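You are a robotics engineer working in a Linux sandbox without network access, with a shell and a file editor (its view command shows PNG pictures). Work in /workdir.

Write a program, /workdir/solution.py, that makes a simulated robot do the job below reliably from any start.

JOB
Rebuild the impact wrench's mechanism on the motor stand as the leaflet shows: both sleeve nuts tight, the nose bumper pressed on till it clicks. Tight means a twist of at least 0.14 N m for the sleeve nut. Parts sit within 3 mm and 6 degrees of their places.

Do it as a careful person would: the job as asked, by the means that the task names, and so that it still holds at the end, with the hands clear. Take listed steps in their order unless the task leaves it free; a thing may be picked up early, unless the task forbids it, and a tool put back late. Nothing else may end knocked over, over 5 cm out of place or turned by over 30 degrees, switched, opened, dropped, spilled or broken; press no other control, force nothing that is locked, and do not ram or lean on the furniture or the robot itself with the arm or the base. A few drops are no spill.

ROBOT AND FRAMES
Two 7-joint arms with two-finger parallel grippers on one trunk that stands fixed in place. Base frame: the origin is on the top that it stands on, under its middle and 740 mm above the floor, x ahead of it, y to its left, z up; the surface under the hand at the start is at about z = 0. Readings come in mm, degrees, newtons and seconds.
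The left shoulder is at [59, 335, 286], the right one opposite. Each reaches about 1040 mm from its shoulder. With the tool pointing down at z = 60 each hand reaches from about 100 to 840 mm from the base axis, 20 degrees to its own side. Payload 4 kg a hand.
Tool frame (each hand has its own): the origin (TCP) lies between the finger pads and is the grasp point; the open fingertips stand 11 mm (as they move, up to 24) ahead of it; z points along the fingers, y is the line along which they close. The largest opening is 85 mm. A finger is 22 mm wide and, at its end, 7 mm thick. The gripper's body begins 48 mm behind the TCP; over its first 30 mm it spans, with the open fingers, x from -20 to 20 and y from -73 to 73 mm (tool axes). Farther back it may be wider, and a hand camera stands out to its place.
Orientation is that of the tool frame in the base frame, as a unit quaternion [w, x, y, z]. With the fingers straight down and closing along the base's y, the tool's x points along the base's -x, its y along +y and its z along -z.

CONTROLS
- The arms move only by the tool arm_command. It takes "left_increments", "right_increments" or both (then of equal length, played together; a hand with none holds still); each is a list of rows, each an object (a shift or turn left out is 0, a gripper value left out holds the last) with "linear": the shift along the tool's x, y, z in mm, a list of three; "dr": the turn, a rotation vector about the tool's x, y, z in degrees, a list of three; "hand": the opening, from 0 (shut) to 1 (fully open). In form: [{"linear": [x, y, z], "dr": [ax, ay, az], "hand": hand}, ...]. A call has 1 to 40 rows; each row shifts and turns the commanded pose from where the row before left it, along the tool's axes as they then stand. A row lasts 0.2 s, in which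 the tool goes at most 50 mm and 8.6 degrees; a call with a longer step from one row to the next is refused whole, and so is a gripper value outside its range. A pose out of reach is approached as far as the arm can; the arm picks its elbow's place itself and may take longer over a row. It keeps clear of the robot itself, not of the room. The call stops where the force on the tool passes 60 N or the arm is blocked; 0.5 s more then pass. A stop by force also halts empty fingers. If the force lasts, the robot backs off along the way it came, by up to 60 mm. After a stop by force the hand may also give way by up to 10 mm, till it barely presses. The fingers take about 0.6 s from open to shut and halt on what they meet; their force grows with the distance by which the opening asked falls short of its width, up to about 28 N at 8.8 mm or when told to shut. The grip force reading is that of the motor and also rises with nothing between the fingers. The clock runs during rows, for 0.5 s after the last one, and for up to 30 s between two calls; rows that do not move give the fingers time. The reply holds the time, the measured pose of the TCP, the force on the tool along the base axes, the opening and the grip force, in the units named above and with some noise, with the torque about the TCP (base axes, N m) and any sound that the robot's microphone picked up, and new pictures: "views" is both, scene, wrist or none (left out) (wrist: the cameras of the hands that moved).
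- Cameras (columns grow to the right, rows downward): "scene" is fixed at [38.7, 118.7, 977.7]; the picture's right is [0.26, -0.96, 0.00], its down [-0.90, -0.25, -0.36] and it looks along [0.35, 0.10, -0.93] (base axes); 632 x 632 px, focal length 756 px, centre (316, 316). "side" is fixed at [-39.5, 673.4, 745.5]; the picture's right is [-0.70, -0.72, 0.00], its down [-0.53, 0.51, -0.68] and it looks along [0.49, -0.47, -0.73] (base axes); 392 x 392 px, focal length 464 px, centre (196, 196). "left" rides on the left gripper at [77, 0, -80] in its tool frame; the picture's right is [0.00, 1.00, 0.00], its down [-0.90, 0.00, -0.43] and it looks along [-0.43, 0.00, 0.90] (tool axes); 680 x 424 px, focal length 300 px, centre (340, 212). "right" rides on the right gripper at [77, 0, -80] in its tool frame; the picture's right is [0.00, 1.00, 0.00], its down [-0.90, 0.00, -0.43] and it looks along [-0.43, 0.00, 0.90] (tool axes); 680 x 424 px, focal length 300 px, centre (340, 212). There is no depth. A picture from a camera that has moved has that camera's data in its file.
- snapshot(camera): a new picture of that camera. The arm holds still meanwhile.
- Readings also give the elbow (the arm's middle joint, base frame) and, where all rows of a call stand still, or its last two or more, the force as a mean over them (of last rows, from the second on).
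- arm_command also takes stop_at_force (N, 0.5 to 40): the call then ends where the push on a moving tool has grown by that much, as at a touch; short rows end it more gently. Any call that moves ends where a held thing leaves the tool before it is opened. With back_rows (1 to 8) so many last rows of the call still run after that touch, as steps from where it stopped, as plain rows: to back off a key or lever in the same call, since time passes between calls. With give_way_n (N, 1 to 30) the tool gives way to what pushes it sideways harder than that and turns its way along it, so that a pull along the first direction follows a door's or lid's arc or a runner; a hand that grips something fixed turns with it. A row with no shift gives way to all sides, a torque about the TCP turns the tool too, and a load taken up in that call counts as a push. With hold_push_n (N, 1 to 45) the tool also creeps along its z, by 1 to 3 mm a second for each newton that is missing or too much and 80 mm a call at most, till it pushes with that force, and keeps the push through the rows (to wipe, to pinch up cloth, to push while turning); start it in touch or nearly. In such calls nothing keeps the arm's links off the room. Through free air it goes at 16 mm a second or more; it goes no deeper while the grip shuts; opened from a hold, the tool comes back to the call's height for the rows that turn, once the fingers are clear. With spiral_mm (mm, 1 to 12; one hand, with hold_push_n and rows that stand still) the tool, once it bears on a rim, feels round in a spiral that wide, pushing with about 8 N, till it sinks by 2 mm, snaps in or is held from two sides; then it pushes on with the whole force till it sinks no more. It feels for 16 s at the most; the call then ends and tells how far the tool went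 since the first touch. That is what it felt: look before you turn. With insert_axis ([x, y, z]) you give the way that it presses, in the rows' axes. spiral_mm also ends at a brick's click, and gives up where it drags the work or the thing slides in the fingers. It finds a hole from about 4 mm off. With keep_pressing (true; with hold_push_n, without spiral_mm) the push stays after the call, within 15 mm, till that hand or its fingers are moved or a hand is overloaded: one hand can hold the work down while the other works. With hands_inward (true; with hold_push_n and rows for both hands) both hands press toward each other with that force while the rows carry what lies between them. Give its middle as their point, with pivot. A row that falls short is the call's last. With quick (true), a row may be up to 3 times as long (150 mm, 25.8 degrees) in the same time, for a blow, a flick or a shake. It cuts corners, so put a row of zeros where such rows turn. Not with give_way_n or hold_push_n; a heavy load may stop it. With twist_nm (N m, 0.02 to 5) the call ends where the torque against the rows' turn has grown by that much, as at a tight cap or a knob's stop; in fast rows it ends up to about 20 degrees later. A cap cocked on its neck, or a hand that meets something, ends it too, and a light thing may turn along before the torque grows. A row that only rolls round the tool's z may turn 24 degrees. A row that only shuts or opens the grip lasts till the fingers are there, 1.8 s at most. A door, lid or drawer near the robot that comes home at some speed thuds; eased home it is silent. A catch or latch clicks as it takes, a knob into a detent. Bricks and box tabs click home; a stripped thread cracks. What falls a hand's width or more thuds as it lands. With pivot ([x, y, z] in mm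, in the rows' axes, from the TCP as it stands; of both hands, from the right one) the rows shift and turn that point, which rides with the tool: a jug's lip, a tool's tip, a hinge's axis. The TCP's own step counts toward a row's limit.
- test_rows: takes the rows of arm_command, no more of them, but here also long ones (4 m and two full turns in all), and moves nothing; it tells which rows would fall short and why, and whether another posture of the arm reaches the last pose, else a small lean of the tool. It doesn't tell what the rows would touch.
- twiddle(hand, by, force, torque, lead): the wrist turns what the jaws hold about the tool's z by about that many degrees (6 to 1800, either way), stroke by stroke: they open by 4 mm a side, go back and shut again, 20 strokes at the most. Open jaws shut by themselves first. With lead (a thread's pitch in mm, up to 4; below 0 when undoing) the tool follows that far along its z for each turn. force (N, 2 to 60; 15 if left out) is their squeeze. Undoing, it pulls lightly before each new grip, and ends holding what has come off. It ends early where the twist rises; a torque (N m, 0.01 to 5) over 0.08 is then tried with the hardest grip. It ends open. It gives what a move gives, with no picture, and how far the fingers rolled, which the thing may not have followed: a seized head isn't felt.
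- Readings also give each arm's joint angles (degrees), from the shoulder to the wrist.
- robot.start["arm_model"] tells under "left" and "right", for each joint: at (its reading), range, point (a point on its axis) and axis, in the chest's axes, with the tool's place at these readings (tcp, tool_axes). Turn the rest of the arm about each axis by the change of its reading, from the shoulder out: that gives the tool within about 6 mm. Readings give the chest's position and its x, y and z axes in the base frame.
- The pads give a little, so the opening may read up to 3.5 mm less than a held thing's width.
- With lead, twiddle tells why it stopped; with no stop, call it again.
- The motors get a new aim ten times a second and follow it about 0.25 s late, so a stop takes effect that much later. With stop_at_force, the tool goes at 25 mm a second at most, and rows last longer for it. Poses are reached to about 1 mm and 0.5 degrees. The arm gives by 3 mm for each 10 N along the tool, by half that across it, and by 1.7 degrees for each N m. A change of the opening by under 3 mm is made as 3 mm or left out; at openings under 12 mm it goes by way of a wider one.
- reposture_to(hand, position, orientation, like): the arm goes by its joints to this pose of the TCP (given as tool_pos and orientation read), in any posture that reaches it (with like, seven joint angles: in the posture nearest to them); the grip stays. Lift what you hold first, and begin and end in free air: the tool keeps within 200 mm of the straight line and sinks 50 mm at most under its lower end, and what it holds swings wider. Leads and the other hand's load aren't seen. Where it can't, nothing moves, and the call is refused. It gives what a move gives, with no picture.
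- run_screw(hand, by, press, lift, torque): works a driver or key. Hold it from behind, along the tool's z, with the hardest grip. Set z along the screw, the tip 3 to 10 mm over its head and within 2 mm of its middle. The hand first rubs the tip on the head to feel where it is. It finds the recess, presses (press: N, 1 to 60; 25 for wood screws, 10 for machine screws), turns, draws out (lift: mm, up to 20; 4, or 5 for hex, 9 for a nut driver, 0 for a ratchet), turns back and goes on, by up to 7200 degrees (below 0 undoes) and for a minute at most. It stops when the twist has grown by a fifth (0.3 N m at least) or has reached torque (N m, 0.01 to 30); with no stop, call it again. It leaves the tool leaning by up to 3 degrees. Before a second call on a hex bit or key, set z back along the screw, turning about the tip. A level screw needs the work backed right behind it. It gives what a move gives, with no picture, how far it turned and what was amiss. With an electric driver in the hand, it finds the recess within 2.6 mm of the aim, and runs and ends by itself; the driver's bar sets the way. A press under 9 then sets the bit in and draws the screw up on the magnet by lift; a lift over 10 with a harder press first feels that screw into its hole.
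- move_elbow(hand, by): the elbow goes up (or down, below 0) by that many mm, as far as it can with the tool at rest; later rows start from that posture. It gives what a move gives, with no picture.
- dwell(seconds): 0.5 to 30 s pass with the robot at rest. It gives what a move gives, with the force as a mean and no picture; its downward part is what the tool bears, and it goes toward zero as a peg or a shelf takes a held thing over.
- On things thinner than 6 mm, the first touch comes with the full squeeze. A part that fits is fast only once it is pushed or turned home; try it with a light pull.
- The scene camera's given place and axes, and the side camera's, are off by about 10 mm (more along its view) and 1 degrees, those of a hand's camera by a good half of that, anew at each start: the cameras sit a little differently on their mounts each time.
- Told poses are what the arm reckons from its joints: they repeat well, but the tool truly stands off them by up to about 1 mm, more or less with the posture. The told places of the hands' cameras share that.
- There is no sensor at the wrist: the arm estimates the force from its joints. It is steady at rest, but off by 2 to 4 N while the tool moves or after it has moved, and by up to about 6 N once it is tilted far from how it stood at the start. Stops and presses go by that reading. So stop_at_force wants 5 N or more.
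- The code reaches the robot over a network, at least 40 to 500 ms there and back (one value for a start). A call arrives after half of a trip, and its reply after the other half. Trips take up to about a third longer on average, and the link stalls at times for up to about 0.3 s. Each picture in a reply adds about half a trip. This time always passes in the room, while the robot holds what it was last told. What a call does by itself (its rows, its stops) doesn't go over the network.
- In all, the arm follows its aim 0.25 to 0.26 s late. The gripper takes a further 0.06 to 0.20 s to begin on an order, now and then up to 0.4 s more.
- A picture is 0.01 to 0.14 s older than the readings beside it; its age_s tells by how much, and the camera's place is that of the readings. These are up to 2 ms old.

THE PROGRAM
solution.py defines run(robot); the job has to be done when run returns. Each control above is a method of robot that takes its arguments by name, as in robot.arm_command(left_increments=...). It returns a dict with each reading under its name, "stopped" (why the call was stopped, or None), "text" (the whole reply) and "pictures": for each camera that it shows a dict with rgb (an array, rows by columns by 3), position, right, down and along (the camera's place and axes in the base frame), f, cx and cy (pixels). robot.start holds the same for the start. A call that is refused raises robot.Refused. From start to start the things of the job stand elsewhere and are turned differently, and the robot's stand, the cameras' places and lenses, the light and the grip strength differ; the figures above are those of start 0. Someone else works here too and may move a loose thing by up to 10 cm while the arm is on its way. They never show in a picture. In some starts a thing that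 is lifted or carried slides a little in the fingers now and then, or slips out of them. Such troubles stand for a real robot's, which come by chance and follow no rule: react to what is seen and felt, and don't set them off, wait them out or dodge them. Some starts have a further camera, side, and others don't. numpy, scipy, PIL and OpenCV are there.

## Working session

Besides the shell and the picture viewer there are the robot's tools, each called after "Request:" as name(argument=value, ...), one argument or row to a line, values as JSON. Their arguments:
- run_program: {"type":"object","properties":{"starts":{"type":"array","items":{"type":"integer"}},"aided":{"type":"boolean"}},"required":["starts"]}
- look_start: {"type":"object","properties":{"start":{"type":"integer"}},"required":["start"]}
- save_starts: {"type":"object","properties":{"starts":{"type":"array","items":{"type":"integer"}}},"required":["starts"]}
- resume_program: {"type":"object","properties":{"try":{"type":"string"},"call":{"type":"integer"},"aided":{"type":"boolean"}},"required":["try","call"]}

Start 0 reads:
clock: 0.0
left_tool_pos: [357.9, 462.8, 356.3]
left_orientation: [0.0, -0.001, 1.0, 0.0]
left_ft_force: [0.0, 0.0, 0.0]
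left_wrist_torque: [0.0, 0.0, 0.0]
left_width: 85.3
left_gripper_force: 0.1
left_joint angles: [-5.5, 1.5, 19.4, 96.0, -0.5, 82.6, -155.1]
left_elbow: [73.1, 336.8, 706.0]
right_tool_pos: [375.7, 15.2, 334.2]
right_orientation: [0.0, -0.001, 1.0, 0.0]
right_ft_force: [0.0, 0.0, 0.0]
right_wrist_torque: [0.0, 0.0, 0.0]
right_width: 85.3
right_gripper_force: 0.0
right_joint angles: [49.3, 21.6, 2.8, 74.5, -1.0, 83.9, 133.6]
right_elbow: [164.9, -216.0, 677.1]
chest position: [-0.1, -0.0, 285.7]
chest axes: [[1.0, 0.0, 0.0], [0.0, 1.0, 0.0], [0.0, 0.0, 1.0]]
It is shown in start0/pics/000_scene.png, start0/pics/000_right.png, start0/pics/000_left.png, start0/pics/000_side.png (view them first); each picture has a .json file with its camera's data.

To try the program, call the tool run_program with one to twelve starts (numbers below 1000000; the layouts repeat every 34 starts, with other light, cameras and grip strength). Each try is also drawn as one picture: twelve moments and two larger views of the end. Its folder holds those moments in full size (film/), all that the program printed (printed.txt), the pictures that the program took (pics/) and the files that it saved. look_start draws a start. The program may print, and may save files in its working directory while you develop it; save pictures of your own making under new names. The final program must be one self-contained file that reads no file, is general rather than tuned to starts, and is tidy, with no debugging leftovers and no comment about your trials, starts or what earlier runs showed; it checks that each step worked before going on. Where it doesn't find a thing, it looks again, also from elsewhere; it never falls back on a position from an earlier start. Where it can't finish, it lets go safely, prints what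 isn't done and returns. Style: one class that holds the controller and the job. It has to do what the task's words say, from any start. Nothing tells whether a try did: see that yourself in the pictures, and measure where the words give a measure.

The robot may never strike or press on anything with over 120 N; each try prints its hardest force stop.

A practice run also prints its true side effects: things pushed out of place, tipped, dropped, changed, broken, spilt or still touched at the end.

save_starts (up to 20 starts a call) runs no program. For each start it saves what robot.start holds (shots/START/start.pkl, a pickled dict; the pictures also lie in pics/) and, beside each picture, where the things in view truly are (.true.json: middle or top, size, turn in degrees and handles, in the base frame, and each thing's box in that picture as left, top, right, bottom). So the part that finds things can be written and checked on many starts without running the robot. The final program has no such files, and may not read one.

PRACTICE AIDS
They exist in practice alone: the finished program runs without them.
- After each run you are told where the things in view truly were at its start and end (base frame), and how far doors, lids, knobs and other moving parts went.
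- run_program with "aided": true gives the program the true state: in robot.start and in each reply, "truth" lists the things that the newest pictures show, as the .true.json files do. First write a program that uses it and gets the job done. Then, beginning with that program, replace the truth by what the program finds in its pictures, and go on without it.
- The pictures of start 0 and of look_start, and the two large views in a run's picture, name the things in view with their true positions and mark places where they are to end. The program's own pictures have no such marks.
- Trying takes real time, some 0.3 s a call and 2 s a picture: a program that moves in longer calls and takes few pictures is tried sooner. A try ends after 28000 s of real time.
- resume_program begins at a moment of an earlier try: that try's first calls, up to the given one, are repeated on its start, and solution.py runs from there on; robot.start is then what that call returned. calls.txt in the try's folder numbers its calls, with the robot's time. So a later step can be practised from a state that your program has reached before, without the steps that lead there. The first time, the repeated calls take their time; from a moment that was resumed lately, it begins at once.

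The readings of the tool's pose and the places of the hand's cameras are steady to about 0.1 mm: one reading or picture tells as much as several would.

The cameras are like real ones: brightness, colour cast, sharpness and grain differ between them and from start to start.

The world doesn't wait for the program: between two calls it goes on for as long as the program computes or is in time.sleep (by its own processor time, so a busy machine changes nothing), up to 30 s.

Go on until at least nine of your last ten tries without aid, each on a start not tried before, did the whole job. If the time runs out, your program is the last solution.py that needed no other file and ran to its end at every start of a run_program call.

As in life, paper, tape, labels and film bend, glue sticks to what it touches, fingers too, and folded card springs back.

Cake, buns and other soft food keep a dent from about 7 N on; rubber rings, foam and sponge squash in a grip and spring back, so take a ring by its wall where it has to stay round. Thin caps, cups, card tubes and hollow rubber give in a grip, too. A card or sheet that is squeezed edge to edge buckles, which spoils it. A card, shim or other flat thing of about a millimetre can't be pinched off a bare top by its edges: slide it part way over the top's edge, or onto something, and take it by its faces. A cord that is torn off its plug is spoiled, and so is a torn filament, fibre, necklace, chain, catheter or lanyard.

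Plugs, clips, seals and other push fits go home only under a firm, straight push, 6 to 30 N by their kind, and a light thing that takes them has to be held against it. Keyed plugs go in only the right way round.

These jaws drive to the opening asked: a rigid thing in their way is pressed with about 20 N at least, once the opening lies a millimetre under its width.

```bash
cd /workdir; ls -laR . | head -60; cat start0/pics/*.json; nproc; free -g
```

```text
.:
total 16
drwxr-xr-x  4 agent agent 4096 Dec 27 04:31 .
drwxr-xr-x 22 root  root  4096 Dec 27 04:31 ..
drwxr-xr-x  2 agent agent 4096 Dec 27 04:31 pics
drwxr-xr-x  3 agent agent 4096 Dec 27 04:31 start0

./pics:
total 8
drwxr-xr-x 2 agent agent 4096 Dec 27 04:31 .
drwxr-xr-x 4 agent agent 4096 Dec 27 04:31 ..

./start0:
total 12
drwxr-xr-x 3 agent agent 4096 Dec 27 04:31 .
drwxr-xr-x 4 agent agent 4096 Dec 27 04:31 ..
drwxr-xr-x 2 agent agent 4096 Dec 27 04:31 pics

./start0/pics:
total 1748
drwxr-xr-x 2 agent agent   4096 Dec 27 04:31 .
drwxr-xr-x 3 agent agent   4096 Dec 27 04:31 ..
-rw-r--r-- 1 agent agent    193 Jan  1  1970 000_left.json
-rw-r--r-- 1 agent agent 375843 Jan  1  1970 000_left.png
-rw-r--r-- 1 agent agent    192 Jan  1  1970 000_right.json
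-rw-r--r-- 1 agent agent 406215 Jan  1  1970 000_right.png
-rw-r--r-- 1 agent agent    194 Jan  1  1970 000_scene.json
-rw-r--r-- 1 agent agent 673676 Jan  1  1970 000_scene.png
-rw-r--r-- 1 agent agent    195 Jan  1  1970 000_side.json
-rw-r--r-- 1 agent agent 302844 Jan  1  1970 000_side.png
{"position": [280.9, 463.3, 435.5], "right": [-0.0015, 1.0, -0.0003], "down": [0.9027, 0.0015, 0.4304], "along": [0.4304, 0.0004, -0.9027], "f": 300.4, "cx": 340.0, "cy": 212.0, "age_s": 0.034}{"position": [299.0, 15.2, 414.0], "right": [-0.0018, 1.0, -0.0003], "down": [0.9025, 0.0018, 0.4307], "along": [0.4307, 0.0006, -0.9025], "f": 300.4, "cx": 340.0, "cy": 212.0, "age_s": 0.033}{"position": [38.7, 118.7, 977.7], "right": [0.2639, -0.9646, 0.0], "down": [-0.8983, -0.2458, -0.3643], "along": [0.3514, 0.0961, -0.9313], "f": 755.8, "cx": 316.0, "cy": 316.0, "age_s": 0.073}{"position": [-39.5, 673.4, 745.5], "right": [-0.6971, -0.7169, 0.0], "down": [-0.5269, 0.5124, -0.6781], "along": [0.4861, -0.4727, -0.735], "f": 464.3, "cx": 196.0, "cy": 196.0, "age_s": 0.097}2
               total        used        free      shared  buff/cache   available
Mem:               3           0           3           0           0           3
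Swap:              0           0           0
```

View /workdir/start0/pics/000_scene.png

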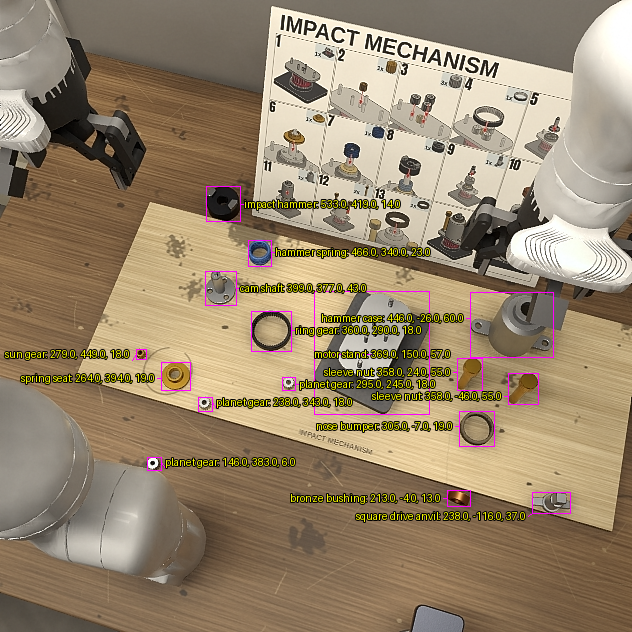

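View /workdir/start0/pics/000_right.png

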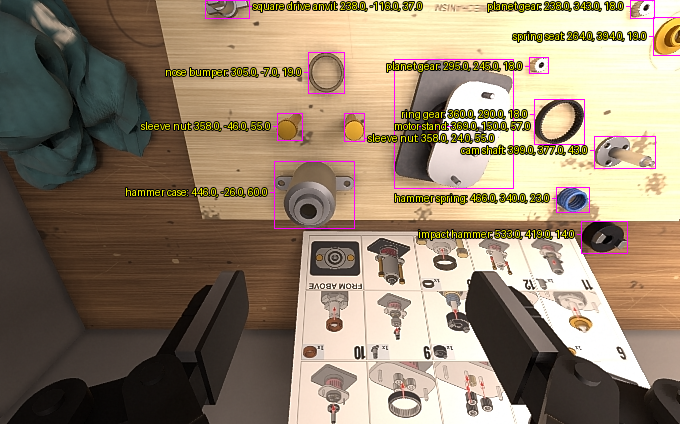

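View /workdir/start0/pics/000_left.png

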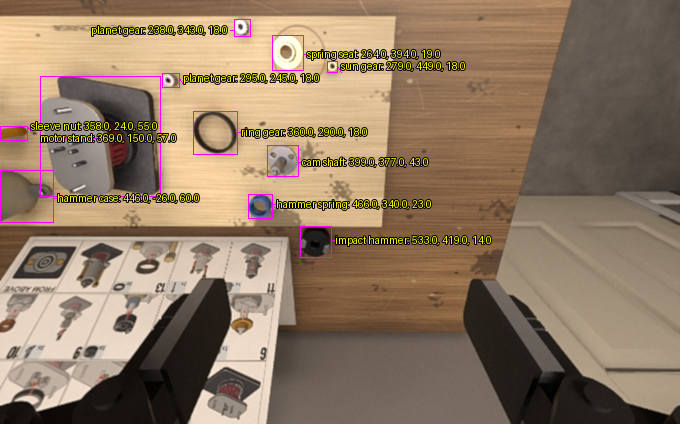

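View /workdir/start0/pics/000_side.png

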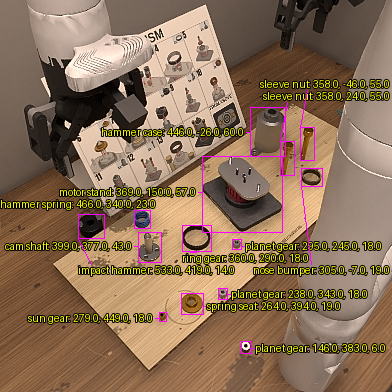

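Request:
save_starts(
  starts=[0,1,2,3,4,5,6,7,8,9,10,11,12,13,14,15,16,17,18,19],
)

```text
shots/0: start.pkl, pics/000_scene.true.json, pics/000_right.true.json, pics/000_left.true.json, pics/000_side.true.json
shots/1: start.pkl, pics/000_scene.true.json, pics/000_right.true.json, pics/000_left.true.json, pics/000_side.true.json
shots/2: start.pkl, pics/000_scene.true.json, pics/000_right.true.json, pics/000_left.true.json, pics/000_side.true.json
shots/3: start.pkl, pics/000_scene.true.json, pics/000_right.true.json, pics/000_left.true.json, pics/000_side.true.json
shots/4: start.pkl, pics/000_scene.true.json, pics/000_right.true.json, pics/000_left.true.json, pics/000_side.true.json
shots/5: start.pkl, pics/000_scene.true.json, pics/000_right.true.json, pics/000_left.true.json, pics/000_side.true.json
shots/6: start.pkl, pics/000_scene.true.json, pics/000_right.true.json, pics/000_left.true.json, pics/000_side.true.json
shots/7: start.pkl, pics/000_scene.true.json, pics/000_right.true.json, pics/000_left.true.json, pics/000_side.true.json
shots/8: start.pkl, pics/000_scene.true.json, pics/000_right.true.json, pics/000_left.true.json, pics/000_side.true.json
shots/9: start.pkl, pics/000_scene.true.json, pics/000_right.true.json, pics/000_left.true.json, pics/000_side.true.json
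shots/10: start.pkl, pics/000_scene.true.json, pics/000_right.true.json, pics/000_left.true.json, pics/000_side.true.json
shots/11: start.pkl, pics/000_scene.true.json, pics/000_right.true.json, pics/000_left.true.json, pics/000_side.true.json
shots/12: start.pkl, pics/000_scene.true.json, pics/000_right.true.json, pics/000_left.true.json, pics/000_side.true.json
shots/13: start.pkl, pics/000_scene.true.json, pics/000_right.true.json, pics/000_left.true.json, pics/000_side.true.json
shots/14: start.pkl, pics/000_scene.true.json, pics/000_right.true.json, pics/000_left.true.json, pics/000_side.true.json
shots/15: start.pkl, pics/000_scene.true.json, pics/000_right.true.json, pics/000_left.true.json, pics/000_side.true.json
shots/16: start.pkl, pics/000_scene.true.json, pics/000_right.true.json, pics/000_left.true.json, pics/000_side.true.json
shots/17: start.pkl, pics/000_scene.true.json, pics/000_right.true.json, pics/000_left.true.json, pics/000_side.true.json
shots/18: start.pkl, pics/000_scene.true.json, pics/000_right.true.json, pics/000_left.true.json, pics/000_side.true.json
shots/19: start.pkl, pics/000_scene.true.json, pics/000_right.true.json, pics/000_left.true.json, pics/000_side.true.json
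```

Request:
save_starts(
  starts=[20,21,22,23,24,25,26,27,28,29,30,31,32,33],
)

```text
shots/20: start.pkl, pics/000_scene.true.json, pics/000_right.true.json, pics/000_left.true.json, pics/000_side.true.json
shots/21: start.pkl, pics/000_scene.true.json, pics/000_right.true.json, pics/000_left.true.json, pics/000_side.true.json
shots/22: start.pkl, pics/000_scene.true.json, pics/000_right.true.json, pics/000_left.true.json, pics/000_side.true.json
shots/23: start.pkl, pics/000_scene.true.json, pics/000_right.true.json, pics/000_left.true.json, pics/000_side.true.json
shots/24: start.pkl, pics/000_scene.true.json, pics/000_right.true.json, pics/000_left.true.json, pics/000_side.true.json
shots/25: start.pkl, pics/000_scene.true.json, pics/000_right.true.json, pics/000_left.true.json, pics/000_side.true.json
shots/26: start.pkl, pics/000_scene.true.json, pics/000_right.true.json, pics/000_left.true.json, pics/000_side.true.json
shots/27: start.pkl, pics/000_scene.true.json, pics/000_right.true.json, pics/000_left.true.json, pics/000_side.true.json
shots/28: start.pkl, pics/000_scene.true.json, pics/000_right.true.json, pics/000_left.true.json, pics/000_side.true.json
shots/29: start.pkl, pics/000_scene.true.json, pics/000_right.true.json, pics/000_left.true.json, pics/000_side.true.json
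shots/30: start.pkl, pics/000_scene.true.json, pics/000_right.true.json, pics/000_left.true.json, pics/000_side.true.json
shots/31: start.pkl, pics/000_scene.true.json, pics/000_right.true.json, pics/000_left.true.json, pics/000_side.true.json
shots/32: start.pkl, pics/000_scene.true.json, pics/000_right.true.json, pics/000_left.true.json, pics/000_side.true.json
shots/33: start.pkl, pics/000_scene.true.json, pics/000_right.true.json, pics/000_left.true.json, pics/000_side.true.json
```

```bash
cd /workdir; ls shots/0 shots/0/pics; cat shots/0/pics/000_scene.true.json; python3 -c "
import pickle
s=pickle.load(open('shots/0/start.pkl','rb'))
for k,v in s.items():
    if k=='pictures':
        for c,p in v.items(): print(c,{a:(b.shape if a=='rgb' else b) for a,b in p.items()})
    else: print(k,':',v)
"; python3 --version; pip list 2>/dev/null
```

```text
shots/0:
pics
start.pkl

shots/0/pics:
000_left.json
000_left.png
000_left.true.json
000_right.json
000_right.png
000_right.true.json
000_scene.json
000_scene.png
000_scene.true.json
000_side.json
000_side.png
000_side.true.json
{"time_s": 0.0, "things": [{"name": "motor stand", "centre": [369.0, 150.0, 57.0], "size": [144.0, 110.0, 89.0], "yaw": 170.0, "tilt": 0, "foot_top_z": [12.0, 101.0], "box": [314, 291, 429, 414]}, {"name": "sun gear", "centre": [279.0, 449.0, 18.0], "size": [11.0, 11.0, 12.0], "yaw": 45.0, "tilt": 0, "foot_top_z": [12.0, 24.0], "box": [136, 349, 146, 359]}, {"name": "planet gear", "centre": [146.0, 383.0, 6.0], "size": [15.0, 16.0, 12.0], "yaw": -17.0, "tilt": 0, "foot_top_z": [0.0, 12.0], "box": [147, 457, 161, 470]}, {"name": "planet gear", "centre": [295.0, 245.0, 18.0], "size": [15.0, 16.0, 12.0], "yaw": -115.0, "tilt": 0, "foot_top_z": [12.0, 24.0], "box": [282, 377, 295, 390]}, {"name": "planet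 gear", "centre": [238.0, 343.0, 18.0], "size": [15.0, 16.0, 12.0], "yaw": 1.0, "tilt": 0, "foot_top_z": [12.0, 24.0], "box": [198, 397, 212, 411]}, {"name": "ring gear", "centre": [360.0, 290.0, 18.0], "size": [54.0, 54.0, 12.0], "yaw": 136.0, "tilt": 0, "foot_top_z": [12.0, 24.0], "box": [251, 311, 291, 351]}, {"name": "cam shaft", "centre": [399.0, 377.0, 43.0], "size": [42.0, 42.0, 62.0], "yaw": 25.0, "tilt": 0, "foot_top_z": [12.0, 74.0], "box": [205, 271, 236, 305]}, {"name": "spring seat", "centre": [264.0, 394.0, 19.0], "size": [37.0, 37.0, 13.0], "yaw": -150.0, "tilt": 0, "foot_top_z": [12.0, 25.0], "box": [161, 362, 190, 390]}, {"name": "hammer spring", "centre": [466.0, 340.0, 23.0], "size": [31.0, 31.0, 22.0], "yaw": -104.0, "tilt": 0, "foot_top_z": [12.0, 34.0], "box": [248, 240, 271, 266]}, {"name": "impact hammer", "centre": [533.0, 419.0, 14.0], "size": [46.0, 46.0, 29.0], "yaw": -106.0, "tilt": 0, "foot_top_z": [0.0, 29.0], "box": [206, 186, 240, 221]}, {"name": "square drive anvil", "centre": [238.0, -116.0, 37.0], "size": [22.0, 46.0, 49.0], "yaw": -170.0, "tilt": 0, "foot_top_z": [12.0, 61.0], "box": [532, 492, 570, 513]}, {"name": "bronze bushing", "centre": [213.0, -4.0, 13.0], "size": [26.0, 26.0, 11.0], "yaw": -95.0, "tilt": 90, "foot_top_z": [-5.0, 31.0], "box": [447, 490, 470, 506]}, {"name": "hammer case", "centre": [446.0, -26.0, 60.0], "size": [112.0, 61.0, 96.0], "yaw": -90.0, "tilt": 0, "foot_top_z": [12.0, 108.0], "box": [470, 292, 553, 357]}, {"name": "sleeve nut", "centre": [358.0, 24.0, 55.0], "size": [21.0, 21.0, 86.0], "yaw": -90.0, "tilt": 0, "foot_top_z": [12.0, 98.0], "box": [457, 358, 482, 390]}, {"name": "sleeve nut", "centre": [358.0, -46.0, 55.0], "size": [21.0, 21.0, 86.0], "yaw": -90.0, "tilt": 0, "foot_top_z": [12.0, 98.0],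 "box": [508, 373, 538, 404]}, {"name": "nose bumper", "centre": [305.0, -7.0, 19.0], "size": [42.0, 42.0, 13.0], "yaw": -138.0, "tilt": 0, "foot_top_z": [12.0, 25.0], "box": [459, 411, 494, 446]}]}stopped : None
text : clock: 0.0
left_tool_pos: [357.9, 462.8, 356.3]
left_orientation: [0.0, -0.001, 1.0, 0.0]
left_ft_force: [0.0, 0.0, 0.0]
left_wrist_torque: [0.0, 0.0, 0.0]
left_width: 85.3
left_gripper_force: 0.1
left_joint angles: [-5.5, 1.5, 19.4, 96.0, -0.5, 82.6, -155.1]
left_elbow: [73.1, 336.8, 706.0]
right_tool_pos: [375.7, 15.2, 334.2]
right_orientation: [0.0, -0.001, 1.0, 0.0]
right_ft_force: [0.0, 0.0, 0.0]
right_wrist_torque: [0.0, 0.0, 0.0]
right_width: 85.3
right_gripper_force: 0.0
right_joint angles: [49.3, 21.6, 2.8, 74.5, -1.0, 83.9, 133.6]
right_elbow: [164.9, -216.0, 677.1]
chest position: [-0.1, -0.0, 285.7]
chest axes: [[1.0, 0.0, 0.0], [0.0, 1.0, 0.0], [0.0, 0.0, 1.0]]
clock : 0.0
left_tool_pos : [357.9, 462.8, 356.3]
left_orientation : [0.0, -0.001, 1.0, 0.0]
left_ft_force : [0.0, 0.0, 0.0]
left_wrist_torque : [0.0, 0.0, 0.0]
left_width : 85.3
left_gripper_force : 0.1
left_joint angles : [-5.5, 1.5, 19.4, 96.0, -0.5, 82.6, -155.1]
left_elbow : [73.1, 336.8, 706.0]
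right_tool_pos : [375.7, 15.2, 334.2]
right_orientation : [0.0, -0.001, 1.0, 0.0]
right_ft_force : [0.0, 0.0, 0.0]
right_wrist_torque : [0.0, 0.0, 0.0]
right_width : 85.3
right_gripper_force : 0.0
right_joint angles : [49.3, 21.6, 2.8, 74.5, -1.0, 83.9, 133.6]
right_elbow : [164.9, -216.0, 677.1]
chest position : [-0.1, -0.0, 285.7]
chest axes : [[1.0, 0.0, 0.0], [0.0, 1.0, 0.0], [0.0, 0.0, 1.0]]
scene {'position': array([ 38.7, 118.7, 977.7]), 'right': array([ 0.2639, -0.9646,  0.    ]), 'down': array([-0.8983, -0.2458, -0.3643]), 'along': array([ 0.3514,  0.0961, -0.9313]), 'f': 755.8, 'cx': 316.0, 'cy': 316.0, 'age_s': 0.073, 'rgb': (632, 632, 3)}
right {'position': array([299. ,  15.2, 414. ]), 'right': array([-1.8e-03,  1.0e+00, -3.0e-04]), 'down': array([0.9025, 0.0018, 0.4307]), 'along': array([ 4.307e-01,  6.000e-04, -9.025e-01]), 'f': 300.4, 'cx': 340.0, 'cy': 212.0, 'age_s': 0.033, 'rgb': (424, 680, 3)}
left {'position': array([280.9, 463.3, 435.5]), 'right': array([-1.5e-03,  1.0e+00, -3.0e-04]), 'down': array([0.9027, 0.0015, 0.4304]), 'along': array([ 4.304e-01,  4.000e-04, -9.027e-01]), 'f': 300.4, 'cx': 340.0, 'cy': 212.0, 'age_s': 0.034, 'rgb': (424, 680, 3)}
side {'position': array([-39.5, 673.4, 745.5]), 'right': array([-0.6971, -0.7169,  0.    ]), 'down': array([-0.5269,  0.5124, -0.6781]), 'along': array([ 0.4861, -0.4727, -0.735 ]), 'f': 464.3, 'cx': 196.0, 'cy': 196.0, 'age_s': 0.097, 'rgb': (392, 392, 3)}
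arm_model : {'left': {'at': [-5.53, 1.52, 19.43, 95.97, -0.5, 82.59, -155.06], 'range': [[-175.0, 175.0], [-126.0, 126.0], [-175.0, 175.0], [2.0, 145.0], [-175.0, 175.0], [-117.0, 117.0], [-175.0, 175.0]], 'point': [[60.0, 330.0, -128.3], [59.5, 335.3, 0.0], [64.4, 342.2, 210.3], [72.7, 337.0, 420.6], [262.7, 418.6, 393.7], [357.9, 462.9, 380.0], [358.0, 462.7, 212.6]], 'axis': [[0.0, 0.0, -1.0], [-0.0963, 0.9954, 0.0], [0.0264, 0.0026, 0.9996], [-0.4217, 0.9067, 0.0088], [0.8987, 0.4193, -0.1289], [-0.4228, 0.9062, 0.0002], [0.0, 0.0002, -1.0]], 'slides': [False, False, False, False, False, False, False], 'tcp': [358.0, 462.8, 70.5], 'tool_axes': [[-1.0, -0.0012, 0.0], [-0.0012, 1.0, 0.0002], [0.0, 0.0002, -1.0]]}, 'right': {'at': [49.25, 21.57, 2.85, 74.53, -1.05, 83.91, 133.6], 'range': [[-175.0, 175.0], [-126.0, 126.0], [-175.0, 175.0], [2.0, 145.0], [-175.0, 175.0], [-117.0, 117.0], [-175.0, 175.0]], 'point': [[60.0, -330.0, -128.3], [64.1, -333.5, 0.0], [119.4, -279.1, 195.7], [165.2, -216.1, 391.2], [303.3, -61.4, 369.1], [375.7, 15.1, 357.9], [375.6, 15.3, 190.4]], 'axis': [[0.0, 0.0, 1.0], [-0.7576, 0.6527, 0.0], [-0.24, -0.2785, -0.93], [-0.7265, 0.6869, -0.0183], [-0.6846, -0.7212, 0.1058], [-0.7253, 0.6884, -0.0001], [-0.0003, -0.0002, 1.0]], 'slides': [False, False, False, False, False, False, False], 'tcp': [375.6, 15.3, 48.4], 'tool_axes': [[-1.0, -0.0016, -0.0003], [-0.0016, 1.0, 0.0002], [0.0003, 0.0002, -1.0]]}}
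Python 3.13.15
```

```bash
cd /workdir; python3 -c "
import json,glob,pickle
for s in range(34):
    things={}
    st=pickle.load(open(f'shots/{s}/start.pkl','rb'))
    t=json.load(open(f'shots/{s}/pics/000_scene.true.json'))['things']
    print('---',s,len(t),list(st['pictures']), st['left_tool_pos'], st['right_tool_pos'], st['chest position'], st['pictures']['scene']['position'], st['pictures']['scene']['f'], st['pictures']['left']['f'])
    for x in t:
        print('   ',x['name'],x['centre'],x['size'],x['yaw'],x['tilt'],x['foot_top_z'], {k:v for k,v in x.items() if k not in ('name','centre','size','yaw','tilt','foot_top_z','box')} or '')
" > all.txt; head -150 all.txt; grep -- --- all.txt; python3 -c "
import numpy, scipy, cv2, PIL; print(numpy.__version__, scipy.__version__, cv2.__version__, PIL.__version__)"; python3 -c "import torch" ; python3 -c "import sklearn"; python3 -c "import matplotlib"; python3 -c "import mujoco"; which gcc g++ cc
```

```text
--- 0 16 ['scene', 'right', 'left', 'side'] [357.9, 462.8, 356.3] [375.7, 15.2, 334.2] [-0.1, -0.0, 285.7] [ 38.7 118.7 977.7] 755.8 300.4
    motor stand [369.0, 150.0, 57.0] [144.0, 110.0, 89.0] 170.0 0 [12.0, 101.0] 
    sun gear [279.0, 449.0, 18.0] [11.0, 11.0, 12.0] 45.0 0 [12.0, 24.0] 
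    planet gear [146.0, 383.0, 6.0] [15.0, 16.0, 12.0] -17.0 0 [0.0, 12.0] 
    planet gear [295.0, 245.0, 18.0] [15.0, 16.0, 12.0] -115.0 0 [12.0, 24.0] 
    planet gear [238.0, 343.0, 18.0] [15.0, 16.0, 12.0] 1.0 0 [12.0, 24.0] 
    ring gear [360.0, 290.0, 18.0] [54.0, 54.0, 12.0] 136.0 0 [12.0, 24.0] 
    cam shaft [399.0, 377.0, 43.0] [42.0, 42.0, 62.0] 25.0 0 [12.0, 74.0] 
    spring seat [264.0, 394.0, 19.0] [37.0, 37.0, 13.0] -150.0 0 [12.0, 25.0] 
    hammer spring [466.0, 340.0, 23.0] [31.0, 31.0, 22.0] -104.0 0 [12.0, 34.0] 
    impact hammer [533.0, 419.0, 14.0] [46.0, 46.0, 29.0] -106.0 0 [0.0, 29.0] 
    square drive anvil [238.0, -116.0, 37.0] [22.0, 46.0, 49.0] -170.0 0 [12.0, 61.0] 
    bronze bushing [213.0, -4.0, 13.0] [26.0, 26.0, 11.0] -95.0 90 [-5.0, 31.0] 
    hammer case [446.0, -26.0, 60.0] [112.0, 61.0, 96.0] -90.0 0 [12.0, 108.0] 
    sleeve nut [358.0, 24.0, 55.0] [21.0, 21.0, 86.0] -90.0 0 [12.0, 98.0] 
    sleeve nut [358.0, -46.0, 55.0] [21.0, 21.0, 86.0] -90.0 0 [12.0, 98.0] 
    nose bumper [305.0, -7.0, 19.0] [42.0, 42.0, 13.0] -138.0 0 [12.0, 25.0] 
--- 1 16 ['scene', 'right', 'left', 'side'] [423.6, 340.6, 302.9] [375.4, -25.9, 357.4] [-0.1, 0.1, 285.7] [245.2 719.3 765.6] 718.9 300.4
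    motor stand [285.0, 88.0, 57.0] [144.0, 110.0, 89.0] -18.0 0 [12.0, 101.0] 
    sun gear [314.0, 395.0, 18.0] [11.0, 11.0, 12.0] -174.0 0 [12.0, 24.0] 
    planet gear [276.0, 437.0, 6.0] [15.0, 16.0, 12.0] -47.0 0 [0.0, 12.0] 
    planet gear [161.0, 254.0, 6.0] [15.0, 16.0, 12.0] -115.0 0 [0.0, 12.0] 
    planet gear [268.0, 303.0, 18.0] [15.0, 16.0, 12.0] 96.0 0 [12.0, 24.0] 
    ring gear [308.0, 209.0, 18.0] [54.0, 54.0, 12.0] -90.0 0 [12.0, 24.0] 
    cam shaft [347.0, 306.0, 43.0] [42.0, 42.0, 62.0] -18.0 0 [12.0, 74.0] 
    spring seat [233.0, 236.0, 19.0] [37.0, 37.0, 13.0] -108.0 0 [12.0, 25.0] 
    hammer spring [408.0, 5.0, 23.0] [31.0, 31.0, 22.0] 39.0 0 [12.0, 34.0] 
    impact hammer [420.0, 279.0, 26.0] [46.0, 46.0, 29.0] -16.0 0 [12.0, 41.0] 
    square drive anvil [138.0, -186.0, 25.0] [22.0, 46.0, 49.0] -28.0 0 [0.0, 49.0] 
    bronze bushing [192.0, -71.0, 18.0] [26.0, 26.0, 11.0] 159.0 0 [12.0, 23.0] 
    hammer case [416.0, -106.0, 60.0] [112.0, 61.0, 96.0] 73.0 0 [12.0, 108.0] 
    sleeve nut [308.0, -76.0, 55.0] [21.0, 21.0, 86.0] -90.0 0 [12.0, 98.0] 
    sleeve nut [308.0, -146.0, 55.0] [21.0, 21.0, 86.0] -90.0 0 [12.0, 98.0] 
    nose bumper [196.0, -300.0, 17.0] [42.0, 42.0, 13.0] -4.0 36 [-2.0, 36.0] 
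--- 2 16 ['scene', 'right', 'left', 'side'] [416.9, 194.5, 372.0] [443.7, -120.0, 321.1] [-0.2, -0.1, 285.9] [ 442.8  829.8 1016.2] 868.2 300.4
    motor stand [381.0, -36.0, 57.0] [144.0, 110.0, 89.0] -90.0 0 [12.0, 101.0] 
    sun gear [131.0, 153.0, 6.0] [11.0, 11.0, 12.0] -12.0 0 [0.0, 12.0] 
    planet gear [260.0, 185.0, 18.0] [15.0, 16.0, 12.0] -147.0 0 [12.0, 24.0] 
    planet gear [305.0, 302.0, 18.0] [15.0, 16.0, 12.0] 21.0 0 [12.0, 24.0] 
    planet gear [296.0, 24.0, 18.0] [15.0, 16.0, 12.0] -132.0 0 [12.0, 24.0] 
    ring gear [487.0, 0.0, 18.0] [54.0, 54.0, 12.0] 175.0 0 [12.0, 24.0] 
    cam shaft [334.0, 203.0, 43.0] [42.0, 42.0, 62.0] 149.0 0 [12.0, 74.0] 
    spring seat [241.0, 133.0, 19.0] [37.0, 37.0, 13.0] -135.0 0 [12.0, 25.0] 
    hammer spring [489.0, -117.0, 23.0] [31.0, 31.0, 22.0] -41.0 0 [12.0, 34.0] 
    impact hammer [341.0, 122.0, 26.0] [46.0, 46.0, 29.0] 73.0 0 [12.0, 41.0] 
    square drive anvil [299.0, -382.0, 37.0] [22.0, 46.0, 49.0] -128.0 0 [12.0, 61.0] 
    bronze bushing [155.0, -197.0, 6.0] [26.0, 26.0, 11.0] 21.0 0 [0.0, 11.0] 
    hammer case [466.0, -229.0, 60.0] [112.0, 61.0, 96.0] -90.0 0 [12.0, 108.0] 
    sleeve nut [358.0, -176.0, 55.0] [21.0, 21.0, 86.0] -90.0 0 [12.0, 98.0] 
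    sleeve nut [358.0, -246.0, 55.0] [21.0, 21.0, 86.0] -90.0 0 [12.0, 98.0] 
    nose bumper [282.0, -86.0, 19.0] [42.0, 42.0, 13.0] 128.0 0 [12.0, 25.0] 
--- 3 16 ['scene', 'right', 'left', 'side'] [349.6, 496.6, 379.7] [374.7, 35.7, 251.2] [-0.2, 0.1, 285.7] [ 62.7 788.7 717.1] 696.5 300.4
    motor stand [347.0, 192.0, 57.0] [144.0, 110.0, 89.0] 2.0 0 [12.0, 101.0] 
    sun gear [187.0, 398.0, 6.0] [11.0, 11.0, 12.0] -129.0 0 [0.0, 12.0] 
    planet gear [287.0, 279.0, 18.0] [15.0, 16.0, 12.0] 164.0 0 [12.0, 24.0] 
    planet gear [228.0, 358.0, 18.0] [15.0, 16.0, 12.0] 123.0 0 [12.0, 24.0] 
    planet gear [203.0, 404.0, 6.0] [15.0, 16.0, 12.0] -121.0 180 [0.0, 12.0] 
    ring gear [358.0, 309.0, 18.0] [54.0, 54.0, 12.0] -90.0 0 [12.0, 24.0] 
    cam shaft [385.0, 414.0, 43.0] [42.0, 42.0, 62.0] -63.0 0 [12.0, 74.0] 
    spring seat [234.0, 445.0, 19.0] [37.0, 37.0, 13.0] -4.0 0 [12.0, 25.0] 
    hammer spring [488.0, 285.0, 23.0] [31.0, 31.0, 22.0] 41.0 0 [12.0, 34.0] 
    impact hammer [451.0, 399.0, 26.0] [46.0, 46.0, 29.0] -90.0 0 [12.0, 41.0] 
    square drive anvil [207.0, -140.0, 31.0] [22.0, 46.0, 49.0] -105.0 20 [-1.0, 63.0] 
    bronze bushing [344.0, -210.0, 6.0] [26.0, 26.0, 11.0] 148.0 0 [0.0, 11.0] 
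    hammer case [445.0, 20.0, 60.0] [112.0, 61.0, 96.0] -180.0 0 [12.0, 108.0] 
    sleeve nut [358.0, 24.0, 55.0] [21.0, 21.0, 86.0] -90.0 0 [12.0, 98.0] 
    sleeve nut [358.0, -46.0, 55.0] [21.0, 21.0, 86.0] -90.0 0 [12.0, 98.0] 
    nose bumper [279.0, -85.0, 19.0] [42.0, 42.0, 13.0] -84.0 0 [12.0, 25.0] 
--- 4 16 ['scene', 'right', 'left', 'side'] [461.3, 550.6, 351.2] [375.0, 30.3, 345.3] [0.0, 0.0, 285.8] [ 423.2 1277.1  778.9] 860.8 300.4
    motor stand [381.0, 164.0, 57.0] [144.0, 110.0, 89.0] -90.0 0 [12.0, 101.0] 
    sun gear [310.0, 534.0, 6.0] [11.0, 11.0, 12.0] 20.0 0 [0.0, 12.0] 
    planet gear [318.0, 478.0, 18.0] [15.0, 16.0, 12.0] -150.0 0 [12.0, 24.0] 
    planet gear [156.0, 452.0, 6.0] [15.0, 16.0, 12.0] 68.0 0 [0.0, 12.0] 
    planet gear [376.0, 488.0, 18.0] [15.0, 16.0, 12.0] 66.0 0 [12.0, 24.0] 
    ring gear [483.0, 114.0, 18.0] [54.0, 54.0, 12.0] -166.0 0 [12.0, 24.0] 
    cam shaft [389.0, 328.0, 43.0] [42.0, 42.0, 62.0] 141.0 0 [12.0, 74.0] 
    spring seat [269.0, 238.0, 19.0] [37.0, 37.0, 13.0] 114.0 0 [12.0, 25.0] 
    hammer spring [482.0, 204.0, 23.0] [31.0, 31.0, 22.0] -13.0 0 [12.0, 34.0] 
    impact hammer [456.0, 414.0, 26.0] [46.0, 46.0, 29.0] -131.0 0 [12.0, 41.0] 
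    square drive anvil [197.0, -15.0, 25.0] [22.0, 46.0, 49.0] -121.0 0 [0.0, 49.0] 
    bronze bushing [260.0, -110.0, 18.0] [26.0, 26.0, 11.0] 81.0 0 [12.0, 23.0] 
    hammer case [446.0, -6.0, 60.0] [112.0, 61.0, 96.0] -172.0 0 [12.0, 108.0] 
    sleeve nut [358.0, 24.0, 55.0] [21.0, 21.0, 86.0] -90.0 0 [12.0, 98.0] 
    sleeve nut [358.0, -46.0, 55.0] [21.0, 21.0, 86.0] -90.0 0 [12.0, 98.0] 
    nose bumper [166.0, 51.0, 7.0] [42.0, 42.0, 13.0] -137.0 0 [0.0, 13.0] 
--- 5 16 ['scene', 'right', 'left', 'side'] [344.3, 305.8, 374.4] [374.2, -38.8, 345.4] [0.0, 0.2, 286.0] [117.6 754.  615.3] 859.4 300.4
    motor stand [420.0, 47.0, 57.0] [144.0, 110.0, 89.0] 28.0 0 [12.0, 101.0] 
    sun gear [151.0, 312.0, 6.0] [11.0, 11.0, 12.0] -111.0 0 [0.0, 12.0] 
    planet gear [190.0, 249.0, 6.0] [15.0, 16.0, 12.0] -97.0 0 [0.0, 12.0] 
    planet gear [231.0, 236.0, 18.0] [15.0, 16.0, 12.0] -4.0 0 [12.0, 24.0] 
    planet gear [314.0, 236.0, 18.0] [15.0, 16.0, 12.0] -171.0 0 [12.0, 24.0] 
    ring gear [375.0, 228.0, 18.0] [54.0, 54.0, 12.0] 60.0 0 [12.0, 24.0] 
    cam shaft [358.0, 299.0, 43.0] [42.0, 42.0, 62.0] -90.0 0 [12.0, 74.0] 
    spring seat [346.0, 369.0, 19.0] [37.0, 37.0, 13.0] 28.0 0 [12.0, 25.0] 
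    hammer spring [477.0, 204.0, 23.0] [31.0, 31.0, 22.0] -63.0 0 [12.0, 34.0] 
    impact hammer [493.0, 302.0, 26.0] [46.0, 46.0, 29.0] 86.0 0 [12.0, 41.0] 
    square drive anvil [310.0, -135.0, 37.0] [22.0, 46.0, 49.0] -128.0 0 [12.0, 61.0] 
    bronze bushing [325.0, -303.0, 13.0] [26.0, 26.0, 11.0] -180.0 46 [-1.0, 26.0] 
    hammer case [446.0, -126.0, 60.0] [112.0, 61.0, 96.0] -90.0 0 [12.0, 108.0] 
    sleeve nut [358.0, -76.0, 55.0] [21.0, 21.0, 86.0] -90.0 0 [12.0, 98.0] 
    sleeve nut [358.0, -146.0, 55.0] [21.0, 21.0, 86.0] -90.0 0 [12.0, 98.0] 
    nose bumper [148.0, 12.0, 7.0] [42.0, 42.0, 13.0] 87.0 0 [0.0, 13.0] 
--- 6 16 ['scene', 'right', 'left', 'side'] [407.8, 212.3, 314.9] [501.4, -209.9, 301.8] [-0.0, -0.2, 285.7] [-63.7 347.  905.2] 697.9 300.4
    motor stand [366.0, -33.0, 57.0] [144.0, 110.0, 89.0] -177.0 0 [12.0, 101.0] 
    sun gear [310.0, 249.0, 18.0] [11.0, 11.0, 12.0] -147.0 0 [12.0, 24.0] 
    planet gear [191.0, 159.0, 6.0] [15.0, 16.0, 12.0] 113.0 0 [0.0, 12.0] 
    planet gear [229.0, 169.0, 18.0] [15.0, 16.0, 12.0] 45.0 0 [12.0, 24.0] 
    planet gear [214.0, 258.0, 6.0] [15.0, 16.0, 12.0] -83.0 0 [0.0, 12.0] 
    ring gear [358.0, 109.0, 18.0] [54.0, 54.0, 12.0] -90.0 0 [12.0, 24.0] 
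    cam shaft [398.0, 193.0, 43.0] [42.0, 42.0, 62.0] -48.0 0 [12.0, 74.0] 
    spring seat [347.0, 295.0, 19.0] [37.0, 37.0, 13.0] -169.0 0 [12.0, 25.0] 
    hammer spring [425.0, 110.0, 23.0] [31.0, 31.0, 22.0] 130.0 0 [12.0, 34.0] 
    impact hammer [465.0, 173.0, 26.0] [46.0, 46.0, 29.0] -95.0 0 [12.0, 41.0] 
    square drive anvil [355.0, -429.0, 11.0] [22.0, 46.0, 49.0] 37.0 91 [-5.0, 28.0] 
    bronze bushing [191.0, -69.0, 6.0] [26.0, 26.0, 11.0] -84.0 0 [0.0, 11.0] 
    hammer case [467.0, -202.0, 60.0] [112.0, 61.0, 96.0] -101.0 0 [12.0, 108.0] 
    sleeve nut [358.0, -176.0, 55.0] [21.0, 21.0, 86.0] -90.0 0 [12.0, 98.0] 
    sleeve nut [358.0, -246.0, 55.0] [21.0, 21.0, 86.0] -90.0 0 [12.0, 98.0] 
    nose bumper [123.0, -166.0, 7.0] [42.0, 42.0, 13.0] 132.0 0 [0.0, 13.0] 
--- 7 16 ['scene', 'right', 'left', 'side'] [427.3, 458.6, 321.9] [369.3, 71.7, 378.8] [-0.0, -0.0, 285.8] [ -83.3 -267.6  777.3] 636.8 300.4
    motor stand [356.0, 143.0, 57.0] [144.0, 110.0, 89.0] -2.0 0 [12.0, 101.0] 
    sun gear [287.0, 232.0, 18.0] [11.0, 11.0, 12.0] -85.0 0 [12.0, 24.0] 
    planet gear [145.0, 328.0, 6.0] [15.0, 16.0, 12.0] 112.0 0 [0.0, 12.0] 
    planet gear [247.0, 395.0, 18.0] [15.0, 16.0, 12.0] -171.0 0 [12.0, 24.0] 
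    planet gear [325.0, 450.0, 18.0] [15.0, 16.0, 12.0] -7.0 0 [12.0, 24.0] 
    ring gear [329.0, 298.0, 18.0] [54.0, 54.0, 12.0] 50.0 0 [12.0, 24.0] 
    cam shaft [387.0, 388.0, 43.0] [42.0, 42.0, 62.0] -66.0 0 [12.0, 74.0] 
    spring seat [236.0, 456.0, 19.0] [37.0, 37.0, 13.0] 150.0 0 [12.0, 25.0] 
    hammer spring [466.0, 268.0, 23.0] [31.0, 31.0, 22.0] 31.0 0 [12.0, 34.0] 
    impact hammer [477.0, 369.0, 26.0] [46.0, 46.0, 29.0] -155.0 0 [12.0, 41.0] 
    square drive anvil [190.0, 24.0, 10.0] [22.0, 46.0, 49.0] -113.0 95 [-10.0, 30.0] 
    bronze bushing [255.0, -136.0, 18.0] [26.0, 26.0, 11.0] 141.0 0 [12.0, 23.0] 
    hammer case [444.0, 12.0, 60.0] [112.0, 61.0, 96.0] -13.0 0 [12.0, 108.0] 
    sleeve nut [360.0, 17.0, 55.0] [21.0, 21.0, 86.0] -90.0 0 [12.0, 98.0] 
    sleeve nut [360.0, -53.0, 55.0] [21.0, 21.0, 86.0] -90.0 0 [12.0, 98.0] 
    nose bumper [301.0, 34.0, 19.0] [42.0, 42.0, 13.0] -174.0 0 [12.0, 25.0] 
--- 8 16 ['scene', 'right', 'left', 'side'] [372.8, 269.7, 361.5] [362.2, -101.8, 359.2] [-0.0, 0.1, 285.9] [141.7 724.1 710.1] 700.4 300.4
    motor stand [406.0, 43.0, 57.0] [144.0, 110.0, 89.0] -71.0 0 [12.0, 101.0] 
    sun gear [303.0, 397.0, 18.0] [11.0, 11.0, 12.0] -149.0 0 [12.0, 24.0] 
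    planet gear [117.0, 247.0, 6.0] [15.0, 16.0, 12.0] -59.0 0 [0.0, 12.0] 
    planet gear [267.0, 137.0, 18.0] [15.0, 16.0, 12.0] -153.0 0 [12.0, 24.0] 
    planet gear [199.0, 247.0, 6.0] [15.0, 16.0, 12.0] -74.0 180 [0.0, 12.0] 
    ring gear [335.0, 182.0, 18.0] [54.0, 54.0, 12.0] 140.0 0 [12.0, 24.0] 
    cam shaft [358.0, 299.0, 43.0] [42.0, 42.0, 62.0] -90.0 0 [12.0, 74.0] 
    spring seat [268.0, 338.0, 19.0] [37.0, 37.0, 13.0] 161.0 0 [12.0, 25.0] 
    hammer spring [452.0, 186.0, 23.0] [31.0, 31.0, 22.0] -143.0 0 [12.0, 34.0] 
    impact hammer [451.0, 299.0, 26.0] [46.0, 46.0, 29.0] -90.0 0 [12.0, 41.0] 
    square drive anvil [195.0, -75.0, 25.0] [22.0, 46.0, 49.0] 32.0 0 [0.0, 49.0] 
    bronze bushing [234.0, -139.0, 18.0] [26.0, 26.0, 11.0] 140.0 0 [12.0, 23.0] 
    hammer case [443.0, -100.0, 60.0] [112.0, 61.0, 96.0] -2.0 0 [12.0, 108.0] 
--- 0 16 ['scene', 'right', 'left', 'side'] [357.9, 462.8, 356.3] [375.7, 15.2, 334.2] [-0.1, -0.0, 285.7] [ 38.7 118.7 977.7] 755.8 300.4
--- 1 16 ['scene', 'right', 'left', 'side'] [423.6, 340.6, 302.9] [375.4, -25.9, 357.4] [-0.1, 0.1, 285.7] [245.2 719.3 765.6] 718.9 300.4
--- 2 16 ['scene', 'right', 'left', 'side'] [416.9, 194.5, 372.0] [443.7, -120.0, 321.1] [-0.2, -0.1, 285.9] [ 442.8  829.8 1016.2] 868.2 300.4
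--- 3 16 ['scene', 'right', 'left', 'side'] [349.6, 496.6, 379.7] [374.7, 35.7, 251.2] [-0.2, 0.1, 285.7] [ 62.7 788.7 717.1] 696.5 300.4
--- 4 16 ['scene', 'right', 'left', 'side'] [461.3, 550.6, 351.2] [375.0, 30.3, 345.3] [0.0, 0.0, 285.8] [ 423.2 1277.1  778.9] 860.8 300.4
--- 5 16 ['scene', 'right', 'left', 'side'] [344.3, 305.8, 374.4] [374.2, -38.8, 345.4] [0.0, 0.2, 286.0] [117.6 754.  615.3] 859.4 300.4
--- 6 16 ['scene', 'right', 'left', 'side'] [407.8, 212.3, 314.9] [501.4, -209.9, 301.8] [-0.0, -0.2, 285.7] [-63.7 347.  905.2] 697.9 300.4
--- 7 16 ['scene', 'right', 'left', 'side'] [427.3, 458.6, 321.9] [369.3, 71.7, 378.8] [-0.0, -0.0, 285.8] [ -83.3 -267.6  777.3] 636.8 300.4
--- 8 16 ['scene', 'right', 'left', 'side'] [372.8, 269.7, 361.5] [362.2, -101.8, 359.2] [-0.0, 0.1, 285.9] [141.7 724.1 710.1] 700.4 300.4
--- 9 16 ['scene', 'right', 'left', 'side'] [469.8, 271.3, 275.6] [361.0, -107.7, 379.0] [0.1, -0.1, 285.8] [120.2 761.  410.9] 768.0 300.4
--- 10 16 ['scene', 'right', 'left', 'side'] [454.7, 69.6, 379.7] [428.4, -334.4, 324.2] [-0.1, 0.1, 285.8] [372.  630.2 666.6] 660.3 300.4
--- 11 16 ['scene', 'right', 'left', 'side'] [404.3, 217.7, 323.4] [426.0, -173.6, 336.7] [0.1, 0.1, 285.8] [-184.4  400.7  789.5] 785.3 300.4
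--- 12 16 ['scene', 'right', 'left', 'side'] [383.8, 496.1, 338.8] [373.3, 46.1, 314.3] [0.2, -0.1, 285.8] [124.9 886.4 644.8] 664.0 300.4
--- 13 16 ['scene', 'right', 'left', 'side'] [423.5, 178.6, 325.0] [415.6, -195.7, 362.9] [0.1, -0.0, 285.6] [ -4.9 388.5 884.7] 727.2 300.4
--- 14 16 ['scene', 'right', 'left', 'side'] [415.8, 555.3, 372.8] [373.6, 41.7, 316.2] [-0.0, 0.0, 285.9] [ 43.5 945.3 622.9] 573.8 300.4
--- 15 16 ['scene', 'right', 'left', 'side'] [399.1, 526.9, 313.0] [376.4, 13.6, 358.8] [0.2, -0.0, 285.7] [ -60.4 -314.2  723.7] 766.5 300.4
--- 16 16 ['scene', 'right', 'left', 'side'] [382.3, 551.9, 350.4] [372.0, 55.3, 341.1] [-0.2, 0.0, 285.8] [147.9 834.2 745.3] 776.8 300.4
--- 17 16 ['scene', 'right', 'left', 'side'] [424.1, 341.3, 279.3] [375.3, -26.8, 297.5] [-0.2, -0.0, 285.8] [ 111.8  124.1 1064.8] 685.6 300.4
--- 18 16 ['scene', 'right', 'left', 'side'] [373.1, 446.8, 345.2] [376.1, 4.5, 352.0] [-0.0, 0.1, 286.0] [ 183.5 1251.9  763.2] 868.2 300.4
--- 19 16 ['scene', 'right', 'left', 'side'] [432.1, 330.4, 290.1] [452.9, -79.6, 284.8] [-0.1, -0.1, 285.9] [ -57.9 -439.5  869.6] 662.7 300.4
--- 20 16 ['scene', 'right', 'left', 'side'] [487.3, 516.0, 321.8] [369.5, 71.1, 374.9] [0.0, -0.1, 285.7] [155.6 791.8 759.8] 670.3 300.4
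--- 21 16 ['scene', 'right', 'left', 'side'] [538.5, 72.4, 298.6] [364.3, -280.6, 364.5] [0.0, -0.0, 285.8] [-143.8  376.6  704.5] 754.3 300.4
--- 22 16 ['scene', 'right', 'left', 'side'] [391.2, 506.1, 304.1] [374.6, 34.9, 298.1] [0.1, -0.1, 285.9] [105.4 912.2 664.8] 585.3 300.4
--- 23 16 ['scene', 'right', 'left', 'side'] [422.7, 182.2, 331.4] [406.1, -215.3, 347.9] [0.1, 0.1, 285.9] [214.9 634.4 741.1] 651.0 300.4
--- 24 16 ['scene', 'right', 'left', 'side'] [419.2, 189.0, 339.9] [423.7, -178.9, 377.2] [-0.1, 0.1, 285.8] [ 286.8 -541.5  886.6] 800.0 300.4
--- 25 16 ['scene', 'right', 'left', 'side'] [461.4, 287.2, 291.6] [453.1, -79.6, 330.2] [-0.2, 0.1, 285.8] [321.  744.2 680.5] 710.2 300.4
--- 26 16 ['scene', 'right', 'left', 'side'] [496.4, 484.9, 345.2] [374.5, -36.6, 336.6] [0.0, -0.1, 285.8] [ 191.2  915.7 1175.1] 868.2 300.4
--- 27 16 ['scene', 'right', 'left', 'side'] [458.3, 34.6, 380.4] [343.6, -305.7, 361.3] [-0.0, 0.0, 285.6] [494.4 873.  861.4] 868.2 300.4
--- 28 16 ['scene', 'right', 'left', 'side'] [447.8, 564.5, 343.1] [375.7, 14.7, 339.5] [0.1, -0.1, 285.8] [122.2 753.3 822.4] 719.2 300.4
--- 29 16 ['scene', 'right', 'left', 'side'] [437.6, 399.6, 315.6] [375.2, -28.9, 297.1] [-0.2, 0.0, 285.7] [416.3 848.1 472.5] 722.0 300.4
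--- 30 16 ['scene', 'right', 'left', 'side'] [428.6, 450.2, 342.4] [373.3, 46.7, 329.3] [0.0, -0.2, 285.8] [ -77.2 -310.3  729.9] 702.0 300.4
--- 31 16 ['scene', 'right', 'left', 'side'] [172.0, 651.2, 322.1] [375.7, -0.8, 349.2] [-0.0, -0.1, 285.7] [-198.4 -285.9  635.1] 723.5 300.4
--- 32 16 ['scene', 'right', 'left', 'side'] [429.4, 164.6, 292.7] [432.3, -157.1, 340.7] [0.0, 0.0, 285.9] [ 324.3 -500.1  844.7] 805.4 300.4
--- 33 16 ['scene', 'right', 'left', 'side'] [447.8, 103.3, 318.6] [420.3, -187.3, 320.5] [0.0, 0.1, 285.7] [   1.7 1069.4  410.1] 868.2 300.4
2.3.5 1.16.1 4.12.0 12.3.0Traceback (most recent call last):
  File "<string>", line 1, in <module>
    import torch
ModuleNotFoundError: No module named 'torch'
Traceback (most recent call last):
  File "<string>", line 1, in <module>
    import sklearn
ModuleNotFoundError: No module named 'sklearn'
Traceback (most recent call last):
  File "<string>", line 1, in <module>
    import matplotlib
ModuleNotFoundError: No module named 'matplotlib'
which: no gcc in (/usr/local/sbin:/usr/local/bin:/usr/sbin:/usr/bin:/sbin:/bin)
which: no g++ in (/usr/local/sbin:/usr/local/bin:/usr/sbin:/usr/bin:/sbin:/bin)
which: no cc in (/usr/local/sbin:/usr/local/bin:/usr/sbin:/usr/bin:/sbin:/bin)
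```

```bash
cd /workdir; python3 -c "
from PIL import Image
ims=[Image.open(f'shots/{s}/pics/000_scene.png') for s in range(1,7)]
W=Image.new('RGB',(632*3,632*2))
for i,im in enumerate(ims): W.paste(im,((i%3)*632,(i//3)*632))
W.save('pics/m1.png')
"
```

```text
(no output)
```

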